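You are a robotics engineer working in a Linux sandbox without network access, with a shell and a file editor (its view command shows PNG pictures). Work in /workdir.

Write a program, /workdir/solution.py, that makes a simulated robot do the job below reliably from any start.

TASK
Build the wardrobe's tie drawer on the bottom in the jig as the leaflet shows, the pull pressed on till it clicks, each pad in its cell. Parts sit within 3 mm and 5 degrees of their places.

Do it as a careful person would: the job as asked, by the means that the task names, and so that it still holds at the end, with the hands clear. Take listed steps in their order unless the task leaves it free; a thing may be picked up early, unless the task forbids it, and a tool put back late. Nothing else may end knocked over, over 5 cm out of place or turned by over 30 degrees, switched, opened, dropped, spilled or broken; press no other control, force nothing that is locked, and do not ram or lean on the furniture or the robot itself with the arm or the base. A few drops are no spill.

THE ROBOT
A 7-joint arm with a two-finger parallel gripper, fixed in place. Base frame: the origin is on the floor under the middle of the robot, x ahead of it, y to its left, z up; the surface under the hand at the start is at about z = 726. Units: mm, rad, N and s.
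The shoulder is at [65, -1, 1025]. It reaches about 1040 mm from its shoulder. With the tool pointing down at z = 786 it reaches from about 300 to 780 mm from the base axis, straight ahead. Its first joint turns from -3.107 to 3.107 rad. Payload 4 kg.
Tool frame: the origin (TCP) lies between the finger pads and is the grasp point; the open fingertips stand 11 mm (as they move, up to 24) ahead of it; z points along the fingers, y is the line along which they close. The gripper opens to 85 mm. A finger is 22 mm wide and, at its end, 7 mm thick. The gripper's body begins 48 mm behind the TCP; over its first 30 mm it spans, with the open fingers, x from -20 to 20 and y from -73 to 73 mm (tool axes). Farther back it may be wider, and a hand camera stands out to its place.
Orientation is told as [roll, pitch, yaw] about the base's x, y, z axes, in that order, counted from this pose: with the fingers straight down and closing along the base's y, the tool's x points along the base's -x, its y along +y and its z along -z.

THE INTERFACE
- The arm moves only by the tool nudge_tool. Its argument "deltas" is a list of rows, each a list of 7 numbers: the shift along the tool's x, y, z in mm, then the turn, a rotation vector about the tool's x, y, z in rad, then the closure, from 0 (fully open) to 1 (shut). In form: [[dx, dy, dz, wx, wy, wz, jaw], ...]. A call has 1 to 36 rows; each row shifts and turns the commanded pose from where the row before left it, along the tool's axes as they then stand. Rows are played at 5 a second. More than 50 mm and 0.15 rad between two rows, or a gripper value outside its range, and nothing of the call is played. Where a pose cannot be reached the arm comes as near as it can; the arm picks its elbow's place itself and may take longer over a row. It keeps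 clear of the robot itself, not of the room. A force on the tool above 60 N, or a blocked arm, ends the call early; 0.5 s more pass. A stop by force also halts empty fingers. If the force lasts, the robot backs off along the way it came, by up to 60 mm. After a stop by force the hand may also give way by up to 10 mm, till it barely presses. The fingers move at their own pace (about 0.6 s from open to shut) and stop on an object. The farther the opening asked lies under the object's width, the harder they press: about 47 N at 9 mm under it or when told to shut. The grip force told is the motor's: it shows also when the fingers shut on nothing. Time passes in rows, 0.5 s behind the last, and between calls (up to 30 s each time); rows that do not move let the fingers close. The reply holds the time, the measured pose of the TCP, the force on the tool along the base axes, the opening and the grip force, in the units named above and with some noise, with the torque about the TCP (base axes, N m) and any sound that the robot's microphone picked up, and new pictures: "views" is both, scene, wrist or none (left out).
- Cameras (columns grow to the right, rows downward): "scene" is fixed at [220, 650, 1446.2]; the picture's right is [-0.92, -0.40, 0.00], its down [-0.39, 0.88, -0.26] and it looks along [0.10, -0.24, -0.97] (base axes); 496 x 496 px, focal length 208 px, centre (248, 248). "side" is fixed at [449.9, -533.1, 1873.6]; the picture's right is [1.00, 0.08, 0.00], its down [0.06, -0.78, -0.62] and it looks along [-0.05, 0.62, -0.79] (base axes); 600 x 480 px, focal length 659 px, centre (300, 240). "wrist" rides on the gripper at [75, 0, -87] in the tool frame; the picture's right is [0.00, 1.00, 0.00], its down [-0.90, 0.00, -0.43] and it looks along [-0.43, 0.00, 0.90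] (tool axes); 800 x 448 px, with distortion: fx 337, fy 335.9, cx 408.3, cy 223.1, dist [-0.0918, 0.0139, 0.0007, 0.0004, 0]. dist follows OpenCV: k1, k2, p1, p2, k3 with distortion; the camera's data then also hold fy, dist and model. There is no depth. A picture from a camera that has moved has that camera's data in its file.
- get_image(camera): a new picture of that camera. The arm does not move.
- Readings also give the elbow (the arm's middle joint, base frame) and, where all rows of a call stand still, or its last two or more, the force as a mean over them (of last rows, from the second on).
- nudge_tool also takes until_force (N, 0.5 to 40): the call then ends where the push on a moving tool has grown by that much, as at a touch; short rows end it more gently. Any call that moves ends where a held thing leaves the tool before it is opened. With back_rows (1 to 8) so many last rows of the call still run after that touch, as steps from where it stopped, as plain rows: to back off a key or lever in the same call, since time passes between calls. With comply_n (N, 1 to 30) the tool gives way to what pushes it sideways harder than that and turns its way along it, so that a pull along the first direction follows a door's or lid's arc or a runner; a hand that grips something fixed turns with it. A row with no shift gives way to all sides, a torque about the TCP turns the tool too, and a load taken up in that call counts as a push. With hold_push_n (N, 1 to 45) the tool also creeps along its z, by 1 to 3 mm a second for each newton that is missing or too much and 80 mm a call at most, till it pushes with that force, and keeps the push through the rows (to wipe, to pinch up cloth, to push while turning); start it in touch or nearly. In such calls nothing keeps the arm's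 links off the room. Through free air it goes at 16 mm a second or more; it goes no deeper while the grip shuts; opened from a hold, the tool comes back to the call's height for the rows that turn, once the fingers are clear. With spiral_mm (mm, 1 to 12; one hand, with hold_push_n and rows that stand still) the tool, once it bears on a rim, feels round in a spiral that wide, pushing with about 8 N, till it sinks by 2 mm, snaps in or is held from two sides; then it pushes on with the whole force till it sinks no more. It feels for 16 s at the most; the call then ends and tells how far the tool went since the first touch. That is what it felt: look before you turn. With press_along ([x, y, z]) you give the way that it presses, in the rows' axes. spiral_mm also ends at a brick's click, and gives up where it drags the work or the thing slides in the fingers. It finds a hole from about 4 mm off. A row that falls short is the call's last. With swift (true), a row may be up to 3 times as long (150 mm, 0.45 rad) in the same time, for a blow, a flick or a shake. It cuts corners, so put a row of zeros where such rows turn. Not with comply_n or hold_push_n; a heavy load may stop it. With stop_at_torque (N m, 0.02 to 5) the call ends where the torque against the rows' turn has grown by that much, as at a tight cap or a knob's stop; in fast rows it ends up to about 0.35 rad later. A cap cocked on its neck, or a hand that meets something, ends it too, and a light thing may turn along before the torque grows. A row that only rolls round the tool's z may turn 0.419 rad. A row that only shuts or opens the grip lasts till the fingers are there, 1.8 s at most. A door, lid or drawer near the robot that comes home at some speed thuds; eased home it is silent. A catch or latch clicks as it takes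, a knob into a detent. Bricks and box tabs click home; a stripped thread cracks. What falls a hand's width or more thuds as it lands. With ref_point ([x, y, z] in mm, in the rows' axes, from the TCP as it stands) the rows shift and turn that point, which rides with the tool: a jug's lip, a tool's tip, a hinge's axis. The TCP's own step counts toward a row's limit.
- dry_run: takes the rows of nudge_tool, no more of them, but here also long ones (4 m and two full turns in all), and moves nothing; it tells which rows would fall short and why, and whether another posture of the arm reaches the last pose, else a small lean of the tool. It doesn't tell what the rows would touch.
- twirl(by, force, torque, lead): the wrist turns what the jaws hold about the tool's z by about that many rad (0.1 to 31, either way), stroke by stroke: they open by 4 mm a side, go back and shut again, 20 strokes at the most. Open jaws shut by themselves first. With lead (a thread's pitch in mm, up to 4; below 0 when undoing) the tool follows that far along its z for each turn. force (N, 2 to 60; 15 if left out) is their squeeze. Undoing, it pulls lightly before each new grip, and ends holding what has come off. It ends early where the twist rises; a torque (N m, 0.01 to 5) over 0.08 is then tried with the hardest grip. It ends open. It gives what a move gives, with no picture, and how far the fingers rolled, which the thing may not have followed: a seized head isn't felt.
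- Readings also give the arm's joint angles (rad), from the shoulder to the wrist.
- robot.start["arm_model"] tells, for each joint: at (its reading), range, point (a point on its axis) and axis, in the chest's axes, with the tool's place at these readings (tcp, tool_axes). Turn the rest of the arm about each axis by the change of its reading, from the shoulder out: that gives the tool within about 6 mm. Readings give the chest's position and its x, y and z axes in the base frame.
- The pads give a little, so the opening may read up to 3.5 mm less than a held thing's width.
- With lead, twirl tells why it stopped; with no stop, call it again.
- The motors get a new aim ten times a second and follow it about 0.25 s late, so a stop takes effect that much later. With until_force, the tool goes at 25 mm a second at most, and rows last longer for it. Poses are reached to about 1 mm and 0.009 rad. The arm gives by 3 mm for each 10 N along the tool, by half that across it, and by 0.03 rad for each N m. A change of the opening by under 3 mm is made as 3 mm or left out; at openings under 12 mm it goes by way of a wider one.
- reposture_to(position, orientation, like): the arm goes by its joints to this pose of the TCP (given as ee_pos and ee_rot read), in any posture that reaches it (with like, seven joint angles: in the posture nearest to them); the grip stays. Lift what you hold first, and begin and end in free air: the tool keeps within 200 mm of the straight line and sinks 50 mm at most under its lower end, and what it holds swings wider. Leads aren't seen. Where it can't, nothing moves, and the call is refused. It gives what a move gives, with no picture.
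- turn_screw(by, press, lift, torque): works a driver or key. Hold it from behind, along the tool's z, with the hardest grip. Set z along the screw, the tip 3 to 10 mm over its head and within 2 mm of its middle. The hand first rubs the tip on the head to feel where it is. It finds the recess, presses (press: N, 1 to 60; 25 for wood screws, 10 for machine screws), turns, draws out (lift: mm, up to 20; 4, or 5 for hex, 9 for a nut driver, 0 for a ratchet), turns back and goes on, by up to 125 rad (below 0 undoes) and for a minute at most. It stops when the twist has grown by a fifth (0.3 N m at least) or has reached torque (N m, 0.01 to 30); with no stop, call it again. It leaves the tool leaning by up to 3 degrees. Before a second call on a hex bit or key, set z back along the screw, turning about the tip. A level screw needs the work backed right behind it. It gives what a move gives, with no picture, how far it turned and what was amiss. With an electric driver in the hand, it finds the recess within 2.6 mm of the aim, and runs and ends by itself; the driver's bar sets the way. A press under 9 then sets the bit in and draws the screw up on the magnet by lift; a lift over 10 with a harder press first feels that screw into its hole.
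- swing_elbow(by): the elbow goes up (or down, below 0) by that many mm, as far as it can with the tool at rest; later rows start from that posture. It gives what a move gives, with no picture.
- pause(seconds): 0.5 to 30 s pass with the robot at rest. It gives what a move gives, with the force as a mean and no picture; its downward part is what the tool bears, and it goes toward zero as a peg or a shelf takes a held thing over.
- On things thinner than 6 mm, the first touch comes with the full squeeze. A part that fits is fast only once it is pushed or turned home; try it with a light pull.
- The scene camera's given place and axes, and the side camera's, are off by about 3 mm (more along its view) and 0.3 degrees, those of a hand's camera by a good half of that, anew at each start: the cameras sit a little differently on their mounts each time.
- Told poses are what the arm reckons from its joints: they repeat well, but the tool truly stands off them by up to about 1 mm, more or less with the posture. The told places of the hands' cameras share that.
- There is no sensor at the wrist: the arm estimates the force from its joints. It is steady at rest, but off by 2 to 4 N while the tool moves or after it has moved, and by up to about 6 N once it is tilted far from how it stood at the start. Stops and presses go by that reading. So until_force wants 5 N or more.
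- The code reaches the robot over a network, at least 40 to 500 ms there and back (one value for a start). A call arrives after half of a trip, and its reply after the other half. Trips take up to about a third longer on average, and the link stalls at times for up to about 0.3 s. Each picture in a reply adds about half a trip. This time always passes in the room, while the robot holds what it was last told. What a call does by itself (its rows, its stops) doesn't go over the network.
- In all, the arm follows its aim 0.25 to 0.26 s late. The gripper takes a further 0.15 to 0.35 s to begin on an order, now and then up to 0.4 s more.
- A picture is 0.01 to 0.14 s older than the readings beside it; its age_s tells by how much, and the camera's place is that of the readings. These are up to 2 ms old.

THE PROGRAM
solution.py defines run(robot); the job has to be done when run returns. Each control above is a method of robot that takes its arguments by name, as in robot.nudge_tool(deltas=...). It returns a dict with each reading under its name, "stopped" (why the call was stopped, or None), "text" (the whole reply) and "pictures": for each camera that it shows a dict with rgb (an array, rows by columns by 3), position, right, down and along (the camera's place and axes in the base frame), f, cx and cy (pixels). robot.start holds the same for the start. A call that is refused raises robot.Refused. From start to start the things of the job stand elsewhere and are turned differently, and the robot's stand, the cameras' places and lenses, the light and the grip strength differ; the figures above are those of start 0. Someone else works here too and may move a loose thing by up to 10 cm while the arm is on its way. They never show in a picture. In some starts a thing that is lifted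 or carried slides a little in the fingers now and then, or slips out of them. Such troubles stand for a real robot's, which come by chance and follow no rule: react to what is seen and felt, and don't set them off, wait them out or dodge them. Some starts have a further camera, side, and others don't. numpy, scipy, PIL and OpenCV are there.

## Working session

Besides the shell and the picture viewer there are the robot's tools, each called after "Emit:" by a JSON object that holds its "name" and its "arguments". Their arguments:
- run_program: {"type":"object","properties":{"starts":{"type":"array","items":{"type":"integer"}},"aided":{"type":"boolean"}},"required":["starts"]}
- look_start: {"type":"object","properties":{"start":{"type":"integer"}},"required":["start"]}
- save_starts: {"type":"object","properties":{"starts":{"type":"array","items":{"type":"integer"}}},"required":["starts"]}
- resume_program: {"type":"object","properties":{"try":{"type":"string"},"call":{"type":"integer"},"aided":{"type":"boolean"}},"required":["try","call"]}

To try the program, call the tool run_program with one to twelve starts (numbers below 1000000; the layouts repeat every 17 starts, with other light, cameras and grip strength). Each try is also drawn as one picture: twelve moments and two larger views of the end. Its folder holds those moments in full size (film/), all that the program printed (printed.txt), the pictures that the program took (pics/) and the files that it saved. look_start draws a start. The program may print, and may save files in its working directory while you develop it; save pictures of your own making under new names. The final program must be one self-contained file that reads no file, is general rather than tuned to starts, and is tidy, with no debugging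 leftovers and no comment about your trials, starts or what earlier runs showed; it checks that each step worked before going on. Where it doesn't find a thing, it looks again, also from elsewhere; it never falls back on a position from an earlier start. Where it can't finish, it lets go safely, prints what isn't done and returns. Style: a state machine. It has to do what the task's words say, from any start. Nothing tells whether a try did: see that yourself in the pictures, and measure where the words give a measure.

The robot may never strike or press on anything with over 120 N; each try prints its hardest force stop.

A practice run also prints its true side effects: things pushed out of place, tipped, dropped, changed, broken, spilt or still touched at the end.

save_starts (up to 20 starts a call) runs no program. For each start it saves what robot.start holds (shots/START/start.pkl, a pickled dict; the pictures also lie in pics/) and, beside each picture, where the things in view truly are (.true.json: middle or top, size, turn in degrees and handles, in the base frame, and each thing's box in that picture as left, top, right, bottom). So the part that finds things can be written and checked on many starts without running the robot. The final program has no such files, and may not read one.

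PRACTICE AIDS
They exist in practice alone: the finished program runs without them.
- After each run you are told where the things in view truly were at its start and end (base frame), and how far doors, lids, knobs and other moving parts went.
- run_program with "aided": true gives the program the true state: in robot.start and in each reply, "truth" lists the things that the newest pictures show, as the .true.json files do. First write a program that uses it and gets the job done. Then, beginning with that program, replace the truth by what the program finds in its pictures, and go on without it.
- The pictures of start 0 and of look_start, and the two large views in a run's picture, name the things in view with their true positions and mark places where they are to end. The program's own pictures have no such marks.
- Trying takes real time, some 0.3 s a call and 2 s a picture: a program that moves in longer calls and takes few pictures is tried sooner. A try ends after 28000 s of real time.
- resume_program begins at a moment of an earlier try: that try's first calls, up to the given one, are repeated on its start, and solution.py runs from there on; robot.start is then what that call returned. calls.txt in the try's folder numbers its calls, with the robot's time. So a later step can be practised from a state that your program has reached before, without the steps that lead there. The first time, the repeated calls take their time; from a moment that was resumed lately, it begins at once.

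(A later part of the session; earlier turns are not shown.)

```bash
cd /workdir && cat src/c_jig.py src/c_parts.py
```

```text
# ---------------------------------------------------------------- the jig and the bench

BOTTOM_HEIGHT = 741.0
BENCH = -21.0
FELT = (113.5, 89.5)
BOTTOM = (138.0, 102.0)


def felt_outline(eye):
    return edges(rectangle(*FELT, corner=4), COOL, 6)


def find_jig(view):
    """The drawer bottom is a felt rectangle in a wooden border; its front faces the robot."""
    step, half = 6.0, 600
    centre = Frame([*view.camera.p[:2], BOTTOM_HEIGHT])
    image, seen = view.plan(centre, half, step)
    best, jig = 0.0, None
    for yaw in np.arange(0, 180, 3) * DEG:
        x, y = patch(180, step, yaw)
        template = np.where((x < BOTTOM[0]) & (y < BOTTOM[1]), 1.0, np.nan)
        template[(x < FELT[0]) & (y < FELT[1])] = 0
        score = correlate(warmth(image), seen, template)
        row, column = np.unravel_index(np.argmax(score), score.shape)
        if score[row, column] > best:
            best = score[row, column]
            jig = centre @ Frame.level(column * step - half, row * step - half, 0, yaw)
    if best < 0.7:
        return None
    if jig.inverse([0, 0, 0])[1] > 0:
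        jig = jig.moved([0, 0, 0, 0, 0, np.pi])
    jig, shares = fit_frame([view], felt_outline, jig, [5, 5, 5, 0, 0, 3], (8, 4, 2))
    return jig if shares.min() > 0.6 else None


def calibrate(views, eye):
    """Finds the jig's place and the camera's seat on the hand together, from the felt's edges."""
    def placement(view, x):
        return (view.tool @ eye.moved(x[:6])).inverse.moved(x[6:12])

    spread = [2, 2, 3, 0.003, 0.003, 0.003, 4, 4, 4, 0.0005, 0.0005, 0.02]
    x, shares = fit_outline(views, felt_outline, placement, spread, (12, 6, 3, 2))
    return Frame.level(*x[6:9], x[11]), eye.moved(x[:6]), shares.min()


def fingertip(gap):
    """How far the fingertips stand ahead of the TCP."""
    return np.interp(gap, (0, 12, 34, 48, 60, 85), (23.7, 24.5, 23.3, 21.5, 19, 11))


def hand_points(gap):
    """Points on the outside of the fingers, the hand and its camera, in the tool's axes."""
    half, tip = gap / 2, fingertip(gap)
    rings = [(11, half, tip), (11, half + 4, tip), (11, half + 8, tip), (11, half + 12, tip - 20),
             (11, half + 14, tip - 37), (20, min(half + 31, 73), tip - 51), (20, 73, -60), (45, 45, -130),
             (45, 45, -210), (45, 45, -290)]
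    points = [(x * width, side * y, z) for width, y, z in rings for x in (-1, -0.5, 0, 0.5, 1) for side in (-1, 1)]
    return np.array(points + [(x, y, z) for x, z in ((56, -94), (95, -77), (105, -99)) for y in (-22, 0, 22)])


@dataclass
class Block:
    """Something that fills the room under a rectangle."""
    top: Frame
    half: tuple

    def covers(self, points, margin):
        return np.all(np.abs(self.top.inverse(points)[..., :2]) < np.add(self.half, margin), -1)


JIG = Block(Frame((0, 0, 0)), (153, 117))
RACKS = [Block(Frame((-278, 0, 6)), (102, 78)), Block(Frame((255, 0, 6)), (80, 78))]
RACK_FLOOR = -6.0
BENCH_EDGE = -200.0


def ground(points):
    """The height on which a loose part would stand there; nan in the jig and off the bench."""
    height = np.where(RACKS[0].covers(points, 0) | RACKS[1].covers(points, 0), RACK_FLOOR, BENCH)
    return np.where(JIG.covers(points, 0) | (points[..., 1] < BENCH_EDGE), np.nan, height)


def leaflet_height(y):
    """Leaflets lean back on their stands along the far side of the bench."""
    return BENCH + np.clip((y - 218) * 2.0, 0, 270)


class Room:
    """Tells how high things stand: the known blocks, and what a picture shows around a thing."""
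    STEP, HALF = 3.0, 210.0

    def __init__(self, blocks, view=None, thing=None):
        self.blocks, self.clutter = [JIG, *RACKS, *blocks], None
        if view is None:
            return
        self.centre = np.array([*thing.top.p[:2], BENCH])
        image, seen = view.plan(Frame(self.centre), self.HALF, self.STEP)
        points = grid(Frame(self.centre), self.HALF, self.STEP)
        image = cv2.blur(image, (2, 2))
        tone, light = warmth(image), image.sum(-1)
        bench = seen & (np.abs(tone - np.percentile(tone[seen], 25)) < 0.032)
        level = light / np.median(light[bench])
        bench &= (level > 0.45) & (level < 1.35) & (np.abs(2 * image[..., 1] / (image[..., ::2].sum(-1) + 1) - 1) < 0.12)
        own = thing.covers(points, 8)
        free = cv2.morphologyEx((bench | own).astype(np.uint8), cv2.MORPH_CLOSE, np.ones((2, 2)))
        patches = cv2.connectedComponents(free)[1]
        free = patches == patches[len(patches) // 2, len(patches) // 2]
        known = np.any([block.covers(points, 10) for block in self.blocks], 0)
        leaflets = leaflet_height(points[..., 1])
        shaded = np.maximum.accumulate(~free & (leaflets > BENCH + 25), 0) & ~own
        height = np.maximum(np.where(shaded, leaflets, BENCH), np.where(seen & ~free & ~known, BENCH + 35, BENCH))
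        self.clutter = cv2.dilate(height.astype(np.float32), np.ones((3, 3)))

    def heights(self, points, margin):
        height = leaflet_height(points[:, 1])
        if self.clutter is not None:
            cells = np.round((points[:, :2] - self.centre[:2] + self.HALF) / self.STEP).astype(int)
            inside = np.all((cells >= 0) & (cells < len(self.clutter)), 1)
            height[inside] = self.clutter[cells[inside, 1], cells[inside, 0]]
        for block in self.blocks:
            height = np.where(block.covers(points, margin), np.maximum(height, block.top.p[2]), height)
        return height

    def overlap(self, tool, gap, margin):
        """How far each point of the hand lies under the top of what stands there."""
        points = tool(hand_points(gap))
        return self.heights(points, margin) - points[:, 2]


# ---------------------------------------------------------------- the parts

class Part:
    """A part of the kit. Its axes: the origin amid its top face, x along it, z up."""
    turns = 1           # in how many turns about z it looks the same
    sides = 2           # from how many sides it can be gripped
    leans = (0, 10, -10, 20, -20)       # how the hand may lean along it, in degrees
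    rolls = (0,)        # and how it may lean across it
    spans = (1,)        # along which of its axes the jaws can span it
    grip_at = 0.0       # how far from its middle it is gripped, so that its near end shows
    dowels = 0.0
    outward = 0.0       # how far towards its -y it is set in, to clear the ends that it joins

    def __init__(self, name, size, home):
        self.name, self.size = name, size
        self.home = Frame.level(*home[:3], home[3] * DEG)
        self.pose = None        # where it stands
        self.store = None       # where it can be put back

    @property
    def block(self):
        return Block(self.pose, (self.size[0] / 2, self.size[1] / 2))

    @property
    def gap(self):
        return self.size[1] + 13

    @property
    def foot(self):
        return -UP * (self.size[2] + self.dowels)

    @property
    def middle(self):
        return -UP * self.size[2] / 2

    @property
    def corners(self):
        return np.array([(x * self.size[0], y * self.size[1], z)
                         for x, y, z in product((-0.5, 0.5), (-0.5, 0.5), (0, self.foot[2]))])

    def top_at(self, p):
        """How high its top is when it stands at p; the racks take the dowels in."""
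        return ground(p) + self.size[2] + self.dowels * (ground(p) == BENCH)

    def stands(self, pose):
        return bool(pose.tilt < 8 * DEG and abs(pose.p[2] - self.top_at(pose.p)) < 7)

    def grounded(self, view, pose):
        """Pose stood level on the ground, where the view shows it."""
        sight = view.camera.p - pose.p
        return Frame.level(*(pose.p + sight * np.nan_to_num(self.top_at(pose.p) - pose.p[2]) / sight[2]), pose.yaw)

    def alike(self, pose):
        """The placements in which the part looks the same."""
        return [pose @ Frame(R=spin(2 * np.pi * k / self.turns)) for k in range(self.turns)]

    def grips(self):
        """Tool poses, in the part's axes, that hold it across its width."""
        for side, lean, roll in product(range(self.sides), np.radians(self.leans), np.radians(self.rolls)):
            yaw = 2 * np.pi * side / self.sides
            R = spin(yaw) @ rotation([roll, 0, 0]) @ rotation([0, lean, 0]) @ FINGERS_DOWN
            depth = self.depth - 11 * abs(np.sin(lean)) - self.size[1] / 2 * abs(np.sin(roll))
            tips = -heading(yaw) * (self.grip_at + self.depth / 2 * np.tan(lean)) - UP * depth
            yield Frame(tips - R[:, 2] * fingertip(self.size[1]), R)

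    def takes(self):
        """Tool poses that take it from above however it lies, with the width gripped and the depth."""
        for k, side, lean, depth in product(self.spans, (-1, 1), np.radians((0, 25, -25)), (24, 18, 13, 9, 5)):
            closing = side * self.pose.R[:, k]
            if abs(closing[2]) < 0.75:
                ahead = rotation(closing * lean) @ unit(closing * closing[2] - UP)
                half = np.min(np.divide(self.size, 2) / np.maximum(np.abs(self.pose.R.T @ ahead), 1e-6))
                depth = min(depth, 2 * half - 1)
                yield (Frame(self.pose(self.middle) + ahead * (depth - half - fingertip(self.size[k])),
                             np.array([np.cross(closing, ahead), closing, ahead]).T), self.size[k], depth)

    def locate(self, views, around, others):
        """The placements, tilted or not, in which the views show such parts, other than the known ones."""
        return []

    def fit(self, view, guess, spread, reaches):
        return fit_frame([view], lambda eye: self.edges, guess, spread, reaches)

    def measure(self, view, guess):
        """Its place at rest near guess, if the picture shows it there."""
        pose, shares = self.fit(view, guess, (4, 4, 0.5, 0, 0, 3), (12, 6, 3, 2))
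        NOTE('measure', fmt(guess.inverse @ pose), shares.round(2))
        return pose if shares.min() > 0.55 else None

    def in_place(self, view):
        """How it sits at its home, if the picture shows it there."""
        pose, shares = self.fit(view, self.home, (1, 1, 0.1, 0, 0, 0.5), (4, 3, 2))
        NOTE('HOME', self.name, fmt(self.home.inverse @ pose), shares.round(2))
        return pose if shares[1] > 0.4 else None

    def follow(self, view, guess):
        """Its place in the fingers, where it may have slid or tilted."""
        best, most = None, 0.0
        for slide in (*range(0, 1 - int(self.depth), -3), 3):
            pose, shares = self.fit(view, raised(guess, slide), (3, 0.3, 3, 0, 2, 0.3), (5, 3, 2, 2))
            if shares.min() > 0.5 and shares.sum() > most + 0.1:
                best, most = pose, shares.sum()
        NOTE('follow', best and fmt(guess.inverse @ best), round(most, 2))
        return best


class Panel(Part):
    """A wall or divider. Grooves open towards its +y; notches go right across its top."""
    depth, spans = 22.0, (1, 2)

    def __init__(self, name, size, home, rack, entry, joint, grooves=(), notches=(), grip_at=0.0, tail=0.0, recess=0.0):
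        super().__init__(name, size, home)
        self.pose = self.store = Frame.level(rack[0], 0, RACK_FLOOR + size[2], rack[1] * DEG)
        self.entry, self.joint, self.grip_at, self.dark = entry, joint, grip_at, recess > 0
        self.turns = 1 if grooves else 2
        self.dowels = 7.0 if tail else 0.0
        self.outward = 0.55 if recess else 0.25 if grooves and not tail else 0.0
        self.edges = self.top_edges(list(grooves), list(notches), tail, recess)

    def top_edges(self, grooves, notches, tail, recess):
        half, side = self.size[0] / 2, self.size[1] / 2
        tint, end = ANY if self.dark else BRIGHT, min(side - 1, 2.5)

        def height(x):
            return -2.0 if abs(x) < recess else 0.0

        def stretches(cuts):
            marks = [-half, half] + [middle + s * width / 2 for middle, width in cuts for s in (-1, 1)]
            marks = sorted(marks + ([-recess, -recess, recess, recess] if recess else []))
            return [(a + 1.5, b - 1.5, height((a + b) / 2)) for a, b in zip(marks[::2], marks[1::2]) if b - a > 5]

        def walls(middle, width, low, high):
            a, b, z = middle - width / 2, middle + width / 2, height(middle) if width < 20 else 0.0
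            return [((a, low, z), (a, high, z)), ((b, high, z), (b, low, z))]

        flanks = [((b, side, z), (a, side, z)) for a, b, z in stretches(grooves + notches)]
        flanks += [((a, -side, z), (b, -side, z)) for a, b, z in stretches(notches)]
        cuts = [wall for cut in grooves for wall in walls(*cut, side - 3.4, side - 1.2)]
        cuts += [walls(*cut, -end, end)[1] for cut in notches]
        cuts += walls(0, 2 * recess, -end, end) if recess else []
        x = half + tail
        ends = [((x, -end, 0), (x, end, 0)), ((-x, end, 0), (-x, -end, 0))]
        return np.vstack([edges(flanks, tint, 3), edges(ends, tint, 0.5)] + ([edges(cuts, BRIGHT, 0.5)] if cuts else []))

    def measure(self, view, guess):
        fits = [self.fit(view, guess @ Frame(R=spin(yaw)), (4, 3, 0.5, 0, 0, 2), (10, 5, 3, 2)) for yaw in (0, np.pi)]
        NOTE('measure', [(fmt(guess.inverse @ f), s.round(2)) for f, s in fits])
        pose, shares = max(fits, key=lambda fit: fit[1].sum())
        return pose if shares.min() > 0.55 else None

    def search(self, view):
        """Looks for a narrow top face of the right length, standing on the bench or in a rack."""
        step, half = 1.5, 330
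        length, inner, outer = (round(v / step) for v in (self.size[0], self.size[1] / 2 - 1.8, self.size[1] / 2 + 2.5))
        found = []
        for floor, top in ((BENCH, BENCH - self.foot[2]), (RACK_FLOOR, RACK_FLOOR + self.size[2])):
            centre = Frame([*view.camera.p[:2], top])
            image, seen = view.plan(centre, half, step)
            light, tone = image @ np.float32([0.6, 0.4, 0]), warmth(image)
            bench = np.median(light[seen])
            wood = seen & (tone > np.percentile(tone[seen], 20) + 0.05) & ((light < 0.85 * bench) if self.dark else (light > bench))
            layers = np.dstack([light, wood, ground(grid(centre, half, step)) == floor]).astype(np.float32)
            middle = (len(layers) - 1) / 2
            for yaw in np.arange(0, 180, 1.5):
                turned = cv2.warpAffine(layers, cv2.getRotationMatrix2D((middle, middle), yaw, 1), layers.shape[:2])
                light = turned[..., 0]
                falls = [np.roll(light, s * inner, 0) - np.roll(light, s * outer, 0) for s in (-1, 1)]
                ridge = np.clip(np.minimum(*(np.abs(falls) if self.dark else falls)) / 15, 0, 1) * turned[..., 1]
                beyond = cv2.blur(ridge, (10, 1))
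                reach = length // 2 + 10
                score = cv2.blur(ridge, (length, 1)) - 0.3 * (np.roll(beyond, reach, 1) + np.roll(beyond, -reach, 1))
                score *= turned[..., 2]
                row, column = np.unravel_index(np.argmax(score), score.shape)
                pose = centre @ Frame(R=spin(yaw * DEG)) @ Frame(((column - middle) * step, (row - middle) * step, 0))
                found.append((score[row, column], pose))
        return strongest(found, 0.4, 20)


class Pull(Part):
    """The edge pull: a plate with a lip at -y and a channel for the drawer front at +y."""
    depth, grip_at, entry, joint = 9.0, 5.0, (9, 3), 45
    rolls = (0, 5, -5, 9, -9)
    CHANNEL = 8.8
    edges = edges(rectangle(45, 17, corner=2), BRIGHT, 2)

    def grips(self):
        """Only those from which the camera sees the ribs at its end."""
        return [grip for grip in super().grips() if abs(grip(CAMERA_IN_TOOL)[0]) > 56]

    def search(self, view):
        step, half = 3.0, 390
        centre = Frame([*view.camera.p[:2], BENCH + self.size[2]])
        image, seen = view.plan(centre, half, step)
        white = image.min(-1) / np.median(image.min(-1)[seen])
        found = []
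        for yaw in np.arange(0, 180, 5) * DEG:
            x, y = patch(63, step, yaw)
            template = np.where((x < 55) & (y < 27), 0.0, np.nan)
            template[(x < 45) & (y < 17)] = 1
            score = correlate(np.clip(white, 1, 1.4), seen, template)
            row, column = np.unravel_index(np.argmax(score), score.shape)
            found.append((score[row, column], centre @ Frame.level(column * step - half, row * step - half, 0, yaw)))
        return strongest(found, 0.6, 40)

    def channel_side(self, view, pose):
        """Above 0 if the channel lies on pose's +y side: the middle rib, seen at the end, is nearer to it."""
        end = 45 * np.sign(pose.inverse(view.camera.p)[0])
        across, down = np.meshgrid([-0.5, 0, 0.5], np.arange(-7, -2.9, 0.5))
        ribs = [np.mean(view.colours_at(pose(np.stack([np.full(across.shape, end), across + y, down], -1))))
                for y in (1.6, -1.6)]
        return (ribs[0] - ribs[1]) / (sum(ribs) + 20)


class Pad(Part):
    """A square pad with rounded edges: a blue cushion, or a red ring pad of three rolls."""
    sides, depth, spans = 4, 18.0, (0, 1)
    leans, rolls = (0, 12, -12, 22, -22, 32, -32), (0, 8, -8)

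    def __init__(self, name, cell, ribbed):
        height, self.rounding, self.turns = (30, 5.4, 2) if ribbed else (34, 9.3, 4)
        super().__init__(name, (48, 48, height), (*cell, height, 0))
        self.ribbed = ribbed

    def outline(self, eye):
        flat = 24 - self.rounding
        across = np.r_[np.linspace(-flat, -13, 4), -2, 0, 2, np.linspace(13, flat, 4)] if self.ribbed else np.linspace(-flat, flat, 11)
        upright = np.linspace(-1, 1, 5) * (self.size[2] / 2 - self.rounding)
        return silhouette(self.size, self.rounding, eye, (across, across, upright), BRIGHT)

    def masked(self, view):
        """The view with all that has the pad's colour in white, and the rest in black."""
        image = view.rgb.astype(np.float32) + 6
        greys = image[(np.ptp(image, axis=2) < 0.3 * image.max(2)) & (image.max(2) > 50)]
        grey = np.median(greys[warmth(greys) <= np.median(warmth(greys))], 0)
        red, green, blue = np.moveaxis(np.log(cv2.GaussianBlur(image, (3, 3), 0.6) / grey), -1, 0)
        strength = np.minimum(red - green - 0.55, blue - green + 0.45) if self.ribbed else blue - red - 0.25
        masked = copy(view)
        masked.rgb = np.repeat(np.clip(0.5 + strength / 0.2, 0, 1)[..., None] * 100, 3, axis=2).astype(np.uint8)
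        return masked

    def fit(self, view, guess, spread, reaches):
        return fit_frame([self.masked(view)], self.outline, guess, spread, reaches, bloom=0.7)

    def search(self, view):
        step, half = 2.0, 400
        centre = Frame([*view.camera.p[:2], BENCH + self.size[2] - self.rounding])
        image, seen = self.masked(view).plan(centre, half, step)
        mask = cv2.morphologyEx((seen & (image[..., 0] > 50)).astype(np.uint8), cv2.MORPH_CLOSE, np.ones((3, 3)))
        depth = cv2.distanceTransform(mask, cv2.DIST_L2, 5) * step
        slope = [cv2.Sobel(cv2.GaussianBlur(mask.astype(np.float32), (0, 0), 1.5), -1, *d) for d in ((1, 0), (0, 1))]
        fourfold = np.hypot(*slope) * np.exp(4j * np.arctan2(slope[1], slope[0]))
        rows, columns = np.indices(mask.shape)
        found = []
        while depth.max() > 13 and len(found) < 8:
            row, column = np.unravel_index(np.argmax(depth), depth.shape)
            distance = np.hypot(rows - row, columns - column) * step
            near = (distance < 33) & (mask > 0)
            if depth.max() < 34:
                found.append(centre @ Frame.level(columns[near].mean() * step - half, rows[near].mean() * step - half,
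                                                  self.rounding, np.angle(fourfold[distance < 38].sum()) / 4))
            depth[distance < max(40, 1.6 * depth.max())] = 0
        return found

    def locate(self, views, around, others):
        step, half = 4.0, 240
        masks, levels = [self.masked(view) for view in views], np.arange(BENCH - 8, 110, step)
        points = np.array([grid(Frame([*around[:2], z]), half, step) for z in levels])
        seen = np.array([mask.shows(mask.camera.inverse(points)) for mask in masks])
        filled = np.array([mask.colours_at(points)[..., 0] > 30 for mask in masks])
        depth = distance_transform_edt(np.all(filled | ~seen, 0) & (seen.sum(0) > 1)) * step
        depth[(levels < BENCH + 12) | (levels > 90)] = 0
        for other in others:
            depth[np.linalg.norm(points - other.pose(other.middle), axis=-1) < 30 * isinstance(other, Pad)] = 0
        found = []
        while depth.max() > 12 and len(found) < 4:
            centre = points[depth > depth.max() - 0.1][0]
            depth[np.linalg.norm((points - centre)[..., :2], axis=-1) < 38] = 0
            fits = [fit_frame(masks, self.outline, Frame(centre, spin(yaw) @ rotation([tilt, 0, 0])) @ Frame(-self.middle),
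                              (6, 6, 6, 12, 12, 12), (12, 6, 3, 2), bloom=0.5)
                    for yaw, tilt in product(np.arange(0, 180, 30) * DEG, np.arange(0, 180, 45) * DEG)]
            pose, shares = max(fits, key=lambda fit: fit[1].sum() + 0.1 * abs(fit[0].R[2, 2]))
            NOTE('located', fmt(pose), shares.round(2))
            flipped = pose @ Frame(2 * self.middle, rotation([np.pi, 0, 0]))
            found.append((shares.mean(), pose if pose.R[2, 2] > 0 else flipped))
        return strongest(found, 0.4, 30)

    def in_place(self, view):
        """Shadows in the cell take on a ring pad's colour, so its rolls are fitted instead."""
        pose, shares = self.fit(view, self.home, (3, 3, 12, 0, 0, 3), (16, 8, 4, 2))
        NOTE('HOME', self.name, fmt(self.home.inverse @ pose), shares.round(2))
        if shares.mean() < 0.5 or np.any(np.abs(pose.p - self.home.p) > (6, 6, 13)):
            return None
        level = at_height(pose, self.home.p[2]), (3, 3, 0.1, 0, 0, 3), (6, 4, 2)
        rolls = np.vstack([edges(np.add(rectangle(22.8, 6.6, 3), (0, y, -2.5)), RED, 1.5) for y in (-16, 0, 16)])
        return (fit_frame([view], lambda eye: rolls, *level, bloom=0.7) if self.ribbed else self.fit(view, *level))[0]

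    def measure(self, view, guess):
        """A ring pad's x axis runs along its rolls."""
        pose = super().measure(view, guess)
        if pose and self.ribbed:
            face = cv2.GaussianBlur(view.plan(pose, 16, 1.0)[0][..., 0], (0, 0), 1)
            if np.abs(np.diff(face, axis=0)).sum() < np.abs(np.diff(face, axis=1)).sum():
                return pose @ Frame(R=spin(np.pi / 2))
        return pose


def strongest(found, least, apart):
    """The best few of (score, placement), each some way from the better ones."""
    kept = []
    for score, pose in sorted(found, key=lambda item: -item[0]):
        if score > least and all(np.linalg.norm(pose.p[:2] - other.p[:2]) > apart for other in kept):
            NOTE('candidate', round(float(score), 2), fmt(pose))
            kept.append(pose)
    return kept[:4]


def kit():
    """The parts in the leaflet's order, with their places in the drawer: x, y, top, yaw."""
    side = dict(size=(179, 12, 48), entry=(7, 2), joint=70, grooves=[(-31, 7), (31, 7)], grip_at=18, tail=6.5)
    wall = dict(entry=(48, 40), joint=120, grooves=[(-120, 9.5), (-58.5, 7), (0, 7), (58.5, 7), (120, 9.5)])
    long = dict(size=(235, 6, 36), entry=(48, 40), joint=117, notches=[(-58.5, 9), (0, 9), (58.5, 9)])
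    short = dict(size=(187, 6, 36), entry=(60, 40), joint=93, grip_at=13)
    return [
        Panel("left side", home=(-120, 0, 48, -90), rack=(-205, -90), **side),
        Panel("right side", home=(120, 0, 48, 90), rack=(-255, 90), **side),
        Panel("front", (276, 12, 60), home=(0, -96, 60, 0), rack=(-355, -90), recess=45.5, **wall),
        Panel("back", (276, 12, 48), home=(0, 96, 48, 180), rack=(-305, -90), **wall),
        Panel("near long divider", home=(0, -31, 36, 0), rack=(195, 90), **long),
        Panel("far long divider", home=(0, 31, 36, 0), rack=(225, 90), **long),
        Panel("left short divider", home=(-58.5, 0, 36, 90), rack=(255, 90), **short),
        Panel("middle short divider", home=(0, 0, 36, 90), rack=(285, 90), **short),
        Panel("right short divider", home=(58.5, 0, 36, 90), rack=(315, 90), **short),
        Pull("pull", (90, 34, 11), (0, -104.8, 60, 0)),
        Pad("left watch cushion", (-87.75, -62), ribbed=False),
        Pad("middle watch cushion", (-29.25, -62), ribbed=False),
        Pad("right watch cushion", (29.25, -62), ribbed=False),
        Pad("near ring pad", (87.75, 0), ribbed=True),
        Pad("far ring pad", (87.75, 62), ribbed=True),
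    ]
```

```bash
cd /workdir && cat src/d_arm.py src/z_dev.py
```

```text
# ---------------------------------------------------------------- the arm

STIFFNESS = 2.5     # N for each mm that the tool is held back along its z
EASY_RADIUS = 510.0


class Trouble(Exception):
    """A step did not work out; the message says how."""


class Linkage:
    """The arm's kinematics, to tell what it reaches and to choose a plain elbow-up posture."""

    def __init__(self, start):
        model = start["arm_model"]
        self.chest = Frame(start["chest position"], np.array(start["chest axes"]).T)
        self.rest, self.limits = np.array(model["at"]), np.array(model["range"])
        self.points, self.axes = np.array(model["point"]), np.array(model["axis"], float)
        self.axes /= np.linalg.norm(self.axes, axis=1, keepdims=True)
        self.tool = Frame(model["tcp"], np.array(model["tool_axes"]).T)

    def forward(self, joints):
        link, points, axes = self.chest, [], []
        for point, axis, R in zip(self.points, self.axes,
                                  rotation(self.axes * (joints - self.rest)[:, None])):
            points.append(link(point))
            axes.append(link.R @ axis)
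            link = link @ Frame(point - R @ point, R)
        tool = link @ self.tool
        return tool, np.hstack([np.cross(axes, tool.p - points) / 300, axes]).T

    def posture(self, goal):
        """Joint angles that put the tool at goal (base frame) with some margin, or None."""
        bearing = np.arctan2(goal.p[1], goal.p[0] - self.points[0, 0])
        joints = np.array([bearing, 0.6, 0, 1.5, 0, 1.0, wrap(yaw_and_lean(goal.R)[0] - bearing - np.pi)])
        free = [0, 1, 3, 4, 5, 6]
        for _ in range(25):
            tool, slope = self.forward(joints)
            miss = np.r_[(goal.p - tool.p) / 300, Rotation.from_matrix(goal.R @ tool.R.T).as_rotvec()]
            if np.abs(miss).max() < 1e-3:
                clear = np.all(np.abs(joints - self.limits.mean(1)) < np.ptp(self.limits, axis=1) / 2 - 0.08)
                return joints if clear and joints[3] > 0.33 and joints[5] > 0.2 else None
            slope = slope[:, free]
            joints[free] += np.clip(np.linalg.solve(slope.T @ slope + 1e-4 * np.eye(6), slope.T @ miss), -0.4, 0.4)
        return None


class Arm:
    """Moves the hand to poses in the work frame, and takes pictures."""

    def __init__(self, robot):
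        self.robot, self.reply = robot, robot.start
        self.linkage = Linkage(robot.start)
        self.work = Frame()
        self.aim, self.gap = self.tool, self.opening
        self.clicked = False
        picture = robot.start["pictures"]["wrist"]
        u, _, vt = np.linalg.svd(np.array([picture[axis] for axis in ("right", "down", "along")]).T)
        self.eye = Frame(CAMERA_IN_TOOL, self.tool.R.T @ u @ vt)

    @property
    def tool(self):
        R = Rotation.from_euler("xyz", self.reply["ee_rot"]).as_matrix() @ FINGERS_DOWN
        return self.work.inverse @ Frame(self.reply["ee_pos"], R)

    @property
    def opening(self):
        return self.reply["opening"]

    @property
    def give(self):
        """How far the tool is held up from its aim (mm), and tipped about its closing line (degrees)."""
        return np.array([self.tool.p[2] - self.aim.p[2], (self.aim.inverse @ self.tool).R[2, 0] / DEG])

    def caught(self, free):
        """Whether the arm gives more than it did in free air; this tells of a touch finer than its force."""
        NOTE('GIVE', (self.give - free).round(2))
        return bool(np.any(np.abs(self.give - free) > (1.5, 0.28)))

    def work_in(self, frame):
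        """From now on poses are told in frame."""
        self.aim = frame.inverse @ self.aim
        self.work = self.work @ frame

    def reaches(self, *goals):
        return all(self.linkage.posture(self.work @ goal) is not None for goal in goals)

    def easy_yaw(self, p):
        """The yaw that leaves the last joint in the middle of its range at p."""
        towards = self.work.inverse(self.linkage.points[0]) - p
        return np.arctan2(towards[1], towards[0])

    def strain(self, tool):
        """How awkward a pose is for the wrist."""
        yaw, lean = yaw_and_lean(tool.R)
        return wrap(yaw - self.easy_yaw(tool.p)) ** 2 + 20 * np.linalg.norm(lean) + 100 * abs(tool.R[2, 1])

    def path(self, start, goal, stride):
        """Poses from start to goal that turn the way round that the last joint allows."""
        (yaw0, lean0), (yaw1, lean1) = yaw_and_lean(start.R), yaw_and_lean(goal.R)
        easy0, easy1 = self.easy_yaw(start.p), self.easy_yaw(goal.p)
        turn = wrap(yaw1 - easy1) + wrap(easy1 - easy0) - wrap(yaw0 - easy0)
        if abs(wrap(turn)) < 0.3:
            turn = wrap(turn)
        count = int(0.999 + max(np.linalg.norm(goal.p - start.p) / stride,
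                                (abs(turn) + np.linalg.norm(lean1 - lean0)) / 0.14))
        return [tool_frame(start.p + t * (goal.p - start.p), yaw0 + t * turn, lean0 + t * (lean1 - lean0))
                for t in np.linspace(0, 1, count + 1)]

    def detour(self, start, goal):
        """A waypoint amid the arm's range, if the straight way leads out of that range."""
        poses = self.path(start, goal, 45)
        if self.reaches(*poses[1:-1]):
            return []
        middle = poses[len(poses) // 2]
        radius = np.linalg.norm((self.work(middle.p) - self.linkage.points[0])[:2])
        return [Frame(middle.p + heading(self.easy_yaw(middle.p)) * (radius - EASY_RADIUS), middle.R)]

    def move(self, *goals, gap=None, stride=45, halt=2, rest=0, picture=False, **options):
        """Goes through the goals, halting briefly at each; tells whether nothing stopped it."""
        self.gap = self.gap if gap is None else gap
        still, rows = [[0] * 6], []
        for goal in goals:
            poses = self.path(self.aim, goal, stride)
            steps = [before.inverse @ after for before, after in zip(poses, poses[1:])]
            leg = [[*step.p, *Rotation.from_matrix(step.R).as_rotvec()] for step in steps]
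            rows += (still * halt if rows and leg else []) + leg
            self.aim = goal
        jaw = float(np.clip(1 - self.gap / 85, 0, 1))
        rows = [[*map(float, row), jaw] for row in rows + still * rest or still]
        while rows:
            call, rows = rows[:36], rows[36:]
            views = "wrist" if picture and not rows else "none"
            self.reply = self.robot.nudge_tool(deltas=call, views=views, **options)
            LOG('move', self, options)
            self.clicked |= any(sound in str(self.reply.get("heard")) for sound in ("snap", "click"))
            if self.reply["stopped"]:
                self.aim = self.tool
                return False
        return True

    def go(self, *goals, **options):
        """A move through free air, which has to arrive."""
        for _ in range(3):
            if not self.move(*goals, **options):
                raise Trouble(f"the hand was stopped on its way ({self.reply['stopped']})")
            off = self.aim.inverse @ self.tool
            if np.linalg.norm(off.p) < 3 and Rotation.from_matrix(off.R).magnitude() < DEG:
                return
            goals, self.aim = [self.aim], self.tool
            if np.linalg.norm(self.reply["wrist_force"]) > 12:
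                raise Trouble("the hand met something on its way")
        raise Trouble("the hand did not reach its place")

    def look(self, *goals, **options):
        self.go(*goals, rest=1, picture=True, **options)
        return self.view()

    def view(self):
        """The picture that came with the last move."""
        LOG('view', self, None)
        return View(self.reply["pictures"]["wrist"], self.tool, self.eye, self.opening)

    def settle(self, goal, point):
        """Brings a point that rides with the tool over its place at goal. The arm passes over
        very small steps, so it backs off and comes in again until its readings are close."""
        for attempt in range(2, 12):
            miss = (self.tool(point) - goal(point)) * [1, 1, 0]
            turn = wrap(self.tool.yaw - goal.yaw)
            shifts, turns = np.linalg.norm(miss) > 0.25 + attempt / 50, abs(turn) > (0.07 + attempt / 150) * DEG
            if not (shifts or turns):
                return
            aim = Frame(self.aim.p - shifts * miss / attempt, spin(-turn * turns / attempt) @ self.aim.R)
            self.move(Frame(aim.p + shifts * np.array([2.5, 2.5, 0]), spin(turns * 1.6 * DEG) @ aim.R), aim)

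    def wiggle(self, radius, sink):
        """Goes once round a small level circle and back to its middle, that much lower."""
        middle = raised(self.aim, -sink)
        circle = [Frame(middle.p + radius * heading(middle.yaw + angle), middle.R) for angle in np.arange(10) * np.pi / 4]
        self.move(*circle, middle, halt=0, rest=1)

    def lower(self, z, force, stride=8):
        """Goes straight down to z or to a touch; tells whether it got there."""
        goal = at_height(self.aim, z)
        if self.move(goal, stride=stride, until_force=force):
            return True
        self.aim = at_height(goal, self.tool.p[2])
        return False

    def press(self, force):
        """Pushes straight down with about that force and eases off; returns how far the tool sank."""
        start = self.tool.p[2]
        self.move(at_height(self.aim, start - force / STIFFNESS), stride=4, rest=2)
        sunk = start - self.tool.p[2]
        self.move(at_height(self.aim, start - sunk), stride=8)
        return sunk

    def grip(self, gap):
        self.move(gap=gap, rest=1)

    def reposture(self, goal):
        target = self.work @ goal
        turn = Rotation.from_matrix(target.R @ FINGERS_DOWN).as_euler("xyz")
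        self.reply = self.robot.reposture_to(position=target.p.tolist(), orientation=turn.tolist(),
                                             like=self.linkage.posture(target).tolist())
        self.aim = goal


def viewpoint(eye, yaw, tilt=0.0):
    """The tool pose with the camera at eye; at a tilt of 25 degrees it looks straight down."""
    R = tool_frame(eye, yaw, heading(yaw + np.pi / 2) * tilt).R
    return Frame(np.array(eye, float) - R @ CAMERA_IN_TOOL, R)




import pickle, os, traceback
VIEWS, NOTES = [], []
RNG = np.random.default_rng(int.from_bytes(os.urandom(4), 'little'))
DEV = dict(dict(rough=0, drop={}, stop=(), resume=None, padoff=0, until=None), **DEV)
ROUGH = RNG.random() < DEV['rough']
FIRST = {}
def PECK(job):
    p = np.array(PECKS[job.pecks % len(PECKS)], float)
    if ROUGH and job.part.name not in FIRST:
        FIRST[job.part.name] = 1
        k = RNG.integers(3); a = RNG.uniform(.7, 2.0) * RNG.choice([-1, 1])
        p = np.array([[a, 0, 0], [0, a, a], [0, a, 0] if RNG.random() < .5 else [0, 0, a]][k])
    NOTE('PECK', job.pecks, p.round(2))
    return p
def fmt(f):
    return '(%.2f %.2f %.2f | %.2f %.2f %.2f)' % (*f.p, *(Rotation.from_matrix(f.R).as_rotvec() / DEG))
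def LOG(what, arm, extra):
    r = arm.reply
    if what == 'view':
        VIEWS.append(dict(pic={k: v for k, v in r['pictures']['wrist'].items() if k != 'rgb'}, opening=r['opening'], work=(arm.work.p, arm.work.R), eye=(arm.eye.p, arm.eye.R), tool=(arm.tool.p, arm.tool.R), clock=r['clock'], truth=r.get('truth'),
                          others=JOB[0].todo and [(p.name, p.pose.p, p.pose.R) for p in JOB[0].others()], start=START))
        NOTE('  view', len(VIEWS) - 1)
    else:
        t = arm.tool; y, l = yaw_and_lean(t.R)
        NOTE('  t=%.1f' % r['clock'], t.p.round(1), 'yaw %.1f' % (y / DEG), (l / DEG).round(1), 'off', (t.p - arm.aim.p).round(1), 'F', (arm.work.R.T @ r['wrist_force']).round(0), 'M', (arm.work.R.T @ r['torque']).round(2), 'op', r['opening'], r['grasp_force'], extra or '', (r['stopped'] or '')[:60],
             *[k + ':' + str(r[k]) for k in r if k not in ('clock', 'ee_pos', 'ee_rot', 'wrist_force', 'torque', 'opening', 'grasp_force', 'joint angles', 'elbow', 'chest position', 'chest axes', 'stopped', 'text', 'pictures', 'truth', 'mean force', "joints allow a turn about the tool's z of")])
def NOTE(*a):
    NOTES.append(' '.join(map(str, a)))
class Stop(Exception): pass
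class Proxy:
    """Practice only: lets go of the part in mid-carry, to see what the recovery makes of it."""
    def __init__(s, robot):
        s.robot, s.start, s.Refused, s.reposture_to, s.done, s.calls = robot, robot.start, robot.Refused, robot.reposture_to, set(), 0
        s.one = RNG.choice(DEV['drop']['one']) if 'one' in DEV['drop'] else None
    def nudge_tool(s, deltas, **k):
        job = JOB[0]; state = [n for n in NOTES[-40:] if n.startswith('##')][-1:] 
        s.calls += 1
        if s.calls > 4000: raise Stop('calls')
        if job.todo and job.held is not None and state and state[0].split()[1] in ('check_grip', 'lay_pad') and job.part.name not in s.done:
            s.done.add(job.part.name)
            if s.one == len(job.built) or RNG.random() < DEV['drop'].get(type(job.part).__name__, 0):
                n = int(RNG.integers(1, max(2, len(deltas) - 2))); jaw = 1 - (job.width + 8) / 85
                NOTE('FORCED', job.part.name, n, len(deltas))
                deltas = [d if i < n else [*d[:6], jaw] for i, d in enumerate(deltas)][:n + 3]
                s.robot.nudge_tool(deltas=deltas, views='none')
                r = dict(s.robot.nudge_tool(deltas=[[0] * 6 + [1.0]] * 2, views='none')); r['stopped'] = 'forced: the held thing left the tool'
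                return r
        return s.robot.nudge_tool(deltas=deltas, **k)
JOB, START = [], {}
_find_fallen, _landing, _next_part = Job.find_fallen, Job.landing, Job.next_part
def find_fallen(self):
    nxt = _find_fallen(self)
    if type(self.part).__name__ in DEV['stop'] and nxt != self.approach: raise Stop('fallen')
    return nxt
def landing(self, held):
    c, home, fall = _landing(self, held)
    if home and DEV['padoff'] and isinstance(self.part, Pad):
        home = Frame(home.p + [0, FIRST.setdefault('off' + self.part.name, RNG.choice([-1, 1]) * DEV['padoff']), 0], home.R)
    return c, home, fall
def next_part(self):
    if DEV['until'] and len(self.built) >= DEV['until']: raise Stop('until')
    return _next_part(self)
Job.find_fallen, Job.landing, Job.next_part = find_fallen, landing, next_part
def run(robot):
    np.set_printoptions(suppress=True, linewidth=200)
    NOTE('ROUGH', ROUGH)
    try:
        proxy = Proxy(robot); R = DEV['resume']
        if R:
            NOTE(list(robot.start))
            proxy.start = {**R['start'], **robot.start, 'pictures': {'wrist': dict(right=[1, 0, 0], down=[0, 1, 0], along=[0, 0, 1])}}
        START.update({k: proxy.start[k] for k in ('arm_model', 'chest position', 'chest axes')})
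        job = Job(proxy); JOB.append(job)
        if R:
            job.arm.work_in(Frame(*R['work'])); job.arm.eye = Frame(*R['eye'])
            job.built, job.todo = job.todo[:R['n']], job.todo[R['n']:]
            for p in job.built: p.pose = p.home
            job.find_jig = job.next_part
        job.run()
    except Stop as e:
        NOTE('STOP', e); print('stop', e)
    except Exception:
        NOTE(traceback.format_exc()); print(traceback.format_exc()[-600:])
    finally:
        pickle.dump(VIEWS, open('views.pkl', 'wb'))
        open('notes.txt', 'w').write('\n'.join(NOTES) + '\n')
```

```bash
cd /workdir && sed -n 1,330p src/e_job.py
```

```text
# ---------------------------------------------------------------- the job

CLEARANCE = 84.0    # things are carried this high, over the drawer and the racks
AISLE = 130.0       # up to this y the hand is clear of the leaflets however it is turned
PATIENCE = 10       # so many troubles with one part end the job
TIME_LIMIT = 2400.0
NUDGE = 1.6         # a pad that lies farther than this from the middle of its cell is drawn there
LOOKOUTS = [(480, 200), (480, -150), (250, 450), (200, -450)]       # base frame
SURVEY = [(-200, 150), (120, 190), (380, 220), (430, -30), (200, -120), (-250, -100), (-450, 60)]
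CALIBRATION = [((-140, 30, 190), 0), ((-160, -30, 240), 0), ((-40, 110, 170), -90), ((40, 130, 230), -90),
               ((140, 30, 190), 180), ((160, -30, 240), 180)]
PECKS = [(0, 0, 0), (0, 0.8, -0.8), (0, -0.8, 0.8), (1.5, 0, 0), (-1.5, 0, 0), (0, 1.5, 1.5), (0, -1.5, -1.5)]


class Job:
    """The state machine: each state is a method that returns the next one."""

    def __init__(self, robot):
        self.arm = Arm(robot)
        self.todo, self.built = kit(), []
        self.grip = None        # the tool in the axes of the part, as chosen
        self.held = None        # the part in the tool's axes, while it is held
        self.seen = None        # the same, as the last picture in the fingers had it
        self.width = 0.0        # how wide it is where it is held
        self.target = None      # where the held part is to go
        self.room = None        # what stands around the part that is to be picked
        self.suspects = []      # places where the part may lie fallen
        self.felt = False       # whether the fingertips have felt the part at home
        self.survey = SURVEY
        self.troubles = self.pecks = self.nudges = 0

    def run(self):
        state = self.find_jig
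        while state:
            exhausted = self.troubles >= PATIENCE or self.arm.reply["clock"] > TIME_LIMIT
            if exhausted and state in (self.approach, self.search, self.find_fallen, self.salvage):
                state = self.finish
            NOTE('##', state.__name__, self.todo and self.part.name)
            try:
                state = state()
            except (Trouble, self.arm.robot.Refused) as trouble:
                print(f"{self.part.name if self.todo else 'drawer'}: {trouble}")
                NOTE('TROUBLE', trouble)
                self.troubles += 1
                state = self.recover if self.todo and self.troubles < PATIENCE + 3 else None
        print("Not done: " + ", ".join(part.name for part in self.todo) if self.todo else "The drawer is built.")

    # ------------------------------------------------------------ helpers

    @property
    def part(self):
        return self.todo[0]

    def others(self):
        """The other parts whose places are known."""
        own = self.part.pose.p if self.part.pose else np.inf
        return self.built + [part for part in self.todo[1:] if part.pose and np.linalg.norm(part.pose.p - own) > 8]

    def blocks(self):
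        return [part.block for part in self.others()]

    def passing(self, tool, held):
        """The tool raised, if need be, so that it and what it holds pass over the work."""
        points = np.vstack([hand_points(self.arm.gap)] + ([held(self.part.corners)] if held else []))
        return raised(tool, max(0, CLEARANCE - tool(points)[:, 2].min()))

    def route(self, goal):
        """Waypoints to goal that lead over the work and keep out of the leaflets."""
        start, end = (self.passing(pose, self.held) for pose in (self.arm.aim, goal))
        off = start.inverse @ end
        if np.linalg.norm((goal.p - start.p)[:2]) < 15 and Rotation.from_matrix(off.R).magnitude() < 0.2:
            return [goal]
        aisle = [Frame((pose.p[0], min(pose.p[1], AISLE), pose.p[2]), pose.R) for pose in (start, end)]
        return [start, aisle[0], *self.arm.detour(*aisle), aisle[1], end, goal]

    def look_at(self, point, distance, aside=(0, 0)):
        """A picture from as nearly above the point as the arm and the leaflets allow, or None."""
        yaw = self.arm.easy_yaw(point)
        point = point + spin(yaw) @ [*aside, 0]
        for tilt in np.array([25, 15, 35, 5, 45, -5, 55]) * DEG:
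            slant = tilt - 25 * DEG
            tool = viewpoint(point + distance * (UP * np.cos(slant) + heading(yaw) * np.sin(slant)), yaw, tilt)
            if self.arm.reaches(tool) and Room([]).overlap(tool, 85, 0).max() < -20:
                return self.arm.look(*self.route(tool), gap=85)
        return None

    def overview(self):
        return self.look_at(np.array([0, -30, 0]), 280)

    def landing(self, held):
        """The handiest way to put the part home as it is held: its cost, placement and fall."""
        part, room, ways = self.part, Room([part.block for part in self.built]), [(np.inf, None, 0)]
        for home in part.alike(part.home):
            tool = home @ held.inverse
            fall = max(0, room.overlap(tool, part.size[1] + 6, 1).max() + 2) if isinstance(part, Pad) else 0
            if self.arm.reaches(tool, self.passing(tool, held)):
                ways.append((fall / 4 + self.arm.strain(tool), home, fall))
        return min(ways, key=lambda way: way[0])

    def fitted(self, home):
        """Home, shifted as the parts that it joins are shifted from theirs."""
        shifts = np.zeros((2, 3))
        for shift, point in zip(shifts, home([(-self.part.joint, 0, 0), (self.part.joint, 0, 0)])):
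            for mate in self.built:
                if mate.block.covers(point, 3):
                    shift += home.R.T @ (mate.pose(mate.home.inverse(point)) - point)
        NOTE('mates', shifts.round(2).tolist())
        return self.offset(home, shifts[:, 0].mean(), *(shifts[:, 1] - self.part.outward))

    def offset(self, pose, along, first, second):
        """Pose shifted lengthwise, and sideways at the part's first and second joint."""
        return pose @ Frame.level(along, (first + second) / 2, 0, (second - first) / (2 * self.part.joint))

    def holding(self):
        return self.arm.reply["grasp_force"] > 2 and -4 < self.arm.opening - self.width < 2.5

    def close_on(self, width, **options):
        self.width = width
        self.arm.grip(0)
        self.arm.move(rest=1, **options)
        if not self.holding():
            raise Trouble("the fingers did not get it")

    def let_go(self, gap):
        self.arm.grip(gap)
        self.held = None
        self.arm.go(self.arm.aim.moved([0, 0, -30, 0, 0, 0]), stride=15)

    def study_grip(self, view, rest):
        """Measures how the part sits in the fingers while it still rests on the ground."""
        part = self.part
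        fit, shares = part.fit(view, rest, (1, 0.5, 0.1, 0, 0, 0.3), (5, 3, 2))
        NOTE('gripped', fmt(rest.inverse @ fit), shares.round(2))
        rest = fit if shares.min() > 0.5 else rest
        if isinstance(part, Pull) and part.channel_side(view, rest) < 0:
            about = Frame(R=spin(np.pi))
            rest, part.pose, self.grip = rest @ about, part.pose @ about, about @ self.grip
        unroll = [0, 0, 0, -(self.grip @ view.tool.inverse @ rest).R[2, 1], 0, 0]
        self.held, self.seen = (view.tool.inverse @ pose.moved(unroll) for pose in (rest, part.follow(view, rest) or rest))

    def watch(self, view):
        """Follows the part if it has slid in the fingers; gripped in its middle, it slides straight down."""
        part, before = self.part, view.tool @ self.seen
        now = part.follow(view, before)
        change = before.inverse @ (now or before)
        if abs(change.p[2]) > 1.8 or abs(change.R[2, 0]) > 1.3 * DEG:
            if not part.grip_at and abs(change.R[2, 0]) < 1.3 * DEG:
                change = Frame(change.p * UP)
            NOTE('SLID', fmt(change))
            self.held, self.seen = self.held @ change, self.seen @ change
        off = self.grip @ self.held
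        if now is None or abs(off.R[2, 0]) > 8 * DEG or off.p[2] < min(-6, 8 - part.depth):
            raise Trouble("it has slid too far in the fingers")

    def carry(self, tool, **options):
        self.arm.go(*self.route(tool), rest=1, **options)
        if not self.holding():
            raise Trouble("it slipped out of the fingers")

    def touch_top(self, point, yaw):
        """Sets the shut fingertips on a point."""
        tool = tool_frame(point + UP * fingertip(0), yaw)
        self.arm.go(*self.route(raised(tool, 16)), gap=0, rest=2)
        self.arm.lower(tool.p[2] - 5, 6, stride=4)

    def try_again(self, why):
        """Lifts the part out of its joints for another go."""
        self.arm.go(self.passing(self.arm.aim, self.held), stride=6)
        self.pecks += 1
        if self.pecks % len(PECKS) == 0:
            self.troubles += 2
            raise Trouble(why)
        return self.check_grip

    # ------------------------------------------------------------ states: finding things

    def find_jig(self):
        arm = self.arm
        arm.go(at_height(arm.aim, max(arm.aim.p[2], 1090)), gap=85)
        for x, y in LOOKOUTS:
            arm.reposture(viewpoint((x, y, 1170), np.arctan2(y, x) + np.pi, 15 * DEG))
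            jig = find_jig(arm.look())
            if jig:
                arm.work_in(jig)
                return self.calibrate
        print("The jig is nowhere to be seen.")
        return None

    def calibrate(self):
        arm = self.arm
        poses = [viewpoint(eye, yaw * DEG) for eye, yaw in CALIBRATION]
        jig, eye, share = calibrate([arm.look(pose) for pose in poses if arm.reaches(pose)] + [self.overview()], arm.eye)
        NOTE('jig', fmt(arm.work @ jig), fmt(arm.eye.inverse @ eye), share)
        if share < 0.6:
            print("The jig cannot be measured.")
            return None
        arm.work_in(jig)
        arm.eye = eye
        return self.next_part

    def next_part(self):
        if not self.todo:
            return self.finish
        self.troubles = self.pecks = self.nudges = 0
        self.room, self.suspects, self.felt = Room(self.blocks()), [], False
        return self.approach if self.part.pose else self.search

    def search(self):
        """Looks where the part was last seen, then round the bench from where the last search ended."""
        part, suspects = self.part, [self.part.pose.p] if self.part.pose else []
        for spot in [tuple(place[:2]) for place in suspects] + self.survey:
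            if spot in self.survey:
                self.survey = [*self.survey[self.survey.index(spot):], *self.survey[:self.survey.index(spot)]]
            view = self.look_at(np.array([*spot, BENCH]), 290)
            guesses = [guess for guess in part.search(view) if np.isfinite(ground(guess.p))] if view else []
            for guess in sorted(guesses, key=lambda guess: np.linalg.norm(guess.p[:2] - spot)):
                close = self.look_at(guess.p, 240)
                for again in part.search(close) if close else []:
                    if np.linalg.norm(again.p - guess.p) < 60:
                        pose = part.measure(close, part.grounded(close, again))
                        if pose:
                            part.pose = part.store = pose
                            self.room = Room(self.blocks(), close, part.block)
                            return self.approach
                        if all(np.linalg.norm((again.p - place)[:2]) > 100 for place in suspects):
                            suspects.append(again.p)
        self.suspects = [np.zeros(3), *suspects]
        self.troubles += 2
        raise Trouble("it does not stand anywhere")

    def find_fallen(self):
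        """Looks from several sides at a place where the part may have fallen."""
        part, spot = self.part, np.array([*self.suspects.pop(0)[:2], 0.0])
        views = [self.look_at(spot, 300, aside) for aside in ((20, 0), (75, -100), (75, 100), (-50, 0))]
        views = [view for view in views if view]
        NOTE('FALLEN', spot.round())
        near = views and part.pose and np.linalg.norm((part.pose.p - spot)[:2]) < 80
        if near and part.stands(part.pose) and part.measure(views[0], part.pose):
            self.suspects = []
            return self.approach
        poses = part.locate(views, spot, self.others()) if len(views) > 2 else []
        if not poses:
            return self.find_fallen if self.suspects else self.search
        pose = min(poses, key=lambda pose: np.linalg.norm((pose.p - spot)[:2]) + 500 * part.stands(pose))
        self.suspects = []
        for twin in self.todo:
            if twin.size == part.size and np.linalg.norm(twin.home.p - pose.p) < 8 and pose.tilt < 10 * DEG:
                self.todo.insert(0, self.todo.pop(self.todo.index(twin)))
                self.target = pose
                return self.inspect
        part.pose = part.grounded(views[0], pose) if part.stands(pose) else pose
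        self.room = Room(self.blocks())
        return self.approach if part.stands(pose) else self.salvage

    # ------------------------------------------------------------ states: picking

    def approach(self):
        """Brings the open hand over the part, for the best grip, and looks whether it is still there."""
        arm, part, ways = self.arm, self.part, []
        for grip in part.grips():
            tool = part.pose @ grip
            if arm.reaches(tool, self.passing(tool, grip.inverse), raised(tool, 60)):
                crowding = max(self.room.overlap(Frame(tool.p + shift, tool.R), part.gap, 1).max()
                               for shift in ((0, 0, 0), (0, 0, 60), (0, -40, 60)))
                ways.append((3 * max(0, crowding) + arm.strain(tool) + self.landing(grip.inverse)[0], grip))
        cost, grip = min(ways, key=lambda way: way[0], default=(np.inf, None))
        NOTE('grips', sorted(round(float(way[0]), 1) for way in ways)[:5], fmt(part.pose))
        if np.isinf(cost):
            raise Trouble("it cannot be reached")
        tool = part.pose @ grip
        pose = part.measure(arm.look(*self.route(raised(tool, 60)), gap=part.gap), part.pose)
        if pose is None:
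            self.troubles += 1
            return self.search
        turn = round(wrap(part.pose.yaw - pose.yaw) / (np.pi / 2)) * np.pi / 2
        part.pose, self.grip = pose, Frame(R=spin(turn)) @ grip
        return self.grasp

    def grasp(self):
        arm, part = self.arm, self.part
        tool = part.pose @ self.grip
        arm.go(raised(tool, part.depth + 8), stride=20)
        if not arm.lower(tool.p[2], 10) and arm.tool.p[2] > tool.p[2] + 3:
            raise Trouble("the fingers met something")
        self.close_on(part.size[1], picture=not isinstance(part, Pad))
        rest = arm.tool @ self.grip.inverse
        rest = Frame.level(*rest.p[:2], part.pose.p[2], rest.yaw)
        rest = rest @ Frame(rest.inverse(part.pose.p) * np.abs(rest.R.T @ arm.tool.R[:, 0]).round() * [1, 1, 0])
        self.held = arm.tool.inverse @ rest
        if not isinstance(part, Pad):
            self.study_grip(arm.view(), rest)
        NOTE('held', fmt(self.grip @ self.held))
        arm.go(raised(arm.aim, 24), stride=8)
        return self.lay_pad if isinstance(part, Pad) else self.check_grip

    # ------------------------------------------------------------ states: building

    def check_grip(self):
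        """Holds the part over the felt, against which it shows well, and measures how it sits."""
        arm, part = self.arm, self.part
        home = self.landing(self.held)[1]
        if home is None:
            raise Trouble("it cannot be put home from this grip")
        self.target = self.fitted(home)
        tool = self.passing(home @ self.grip, self.held)
        tool.p[:2] += 25 * heading(yaw_and_lean(tool.R)[0])[:2] - home.p[:2] / 4
        self.carry(tool, picture=True)
        view = arm.view()
        self.watch(view)
        fit, shares = part.fit(view, view.tool @ self.held, (0.1, 0.5, 0, 0, 0, 0.3), (3, 2))
        NOTE('checked', fmt((view.tool @ self.held).inverse @ fit), shares.round(2), fmt(self.grip @ self.held))
        if shares[1] > 0.5:
            self.held = view.tool.inverse @ fit
        arm.go(self.passing(self.target @ self.held.inverse, self.held))
        return self.enter

    def enter(self):
        """Feels the part into its joints. Where it catches it is wiggled, or else lifted for another go."""
        arm, part = self.arm, self.part
        tool = self.offset(self.target, *PECK(self)) @ self.held.inverse
        over = raised(tool, part.entry[0] + 6)
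        arm.clicked = False
        arm.go(raised(over, min(18, arm.aim.p[2] - over.p[2])), stride=15)
        if not arm.lower(over.p[2], 9):
            return self.try_again("it meets the work too early")
        arm.settle(over, self.held(part.foot))
        NOTE('lined', fmt(self.target.inverse @ arm.tool @ self.held @ Frame(part.foot)))
        free, wiggles = arm.give, [1.6, 2.4, 2.0]
        for _ in range(20):
            if arm.aim.p[2] < tool.p[2] + part.entry[1] + 1:
```

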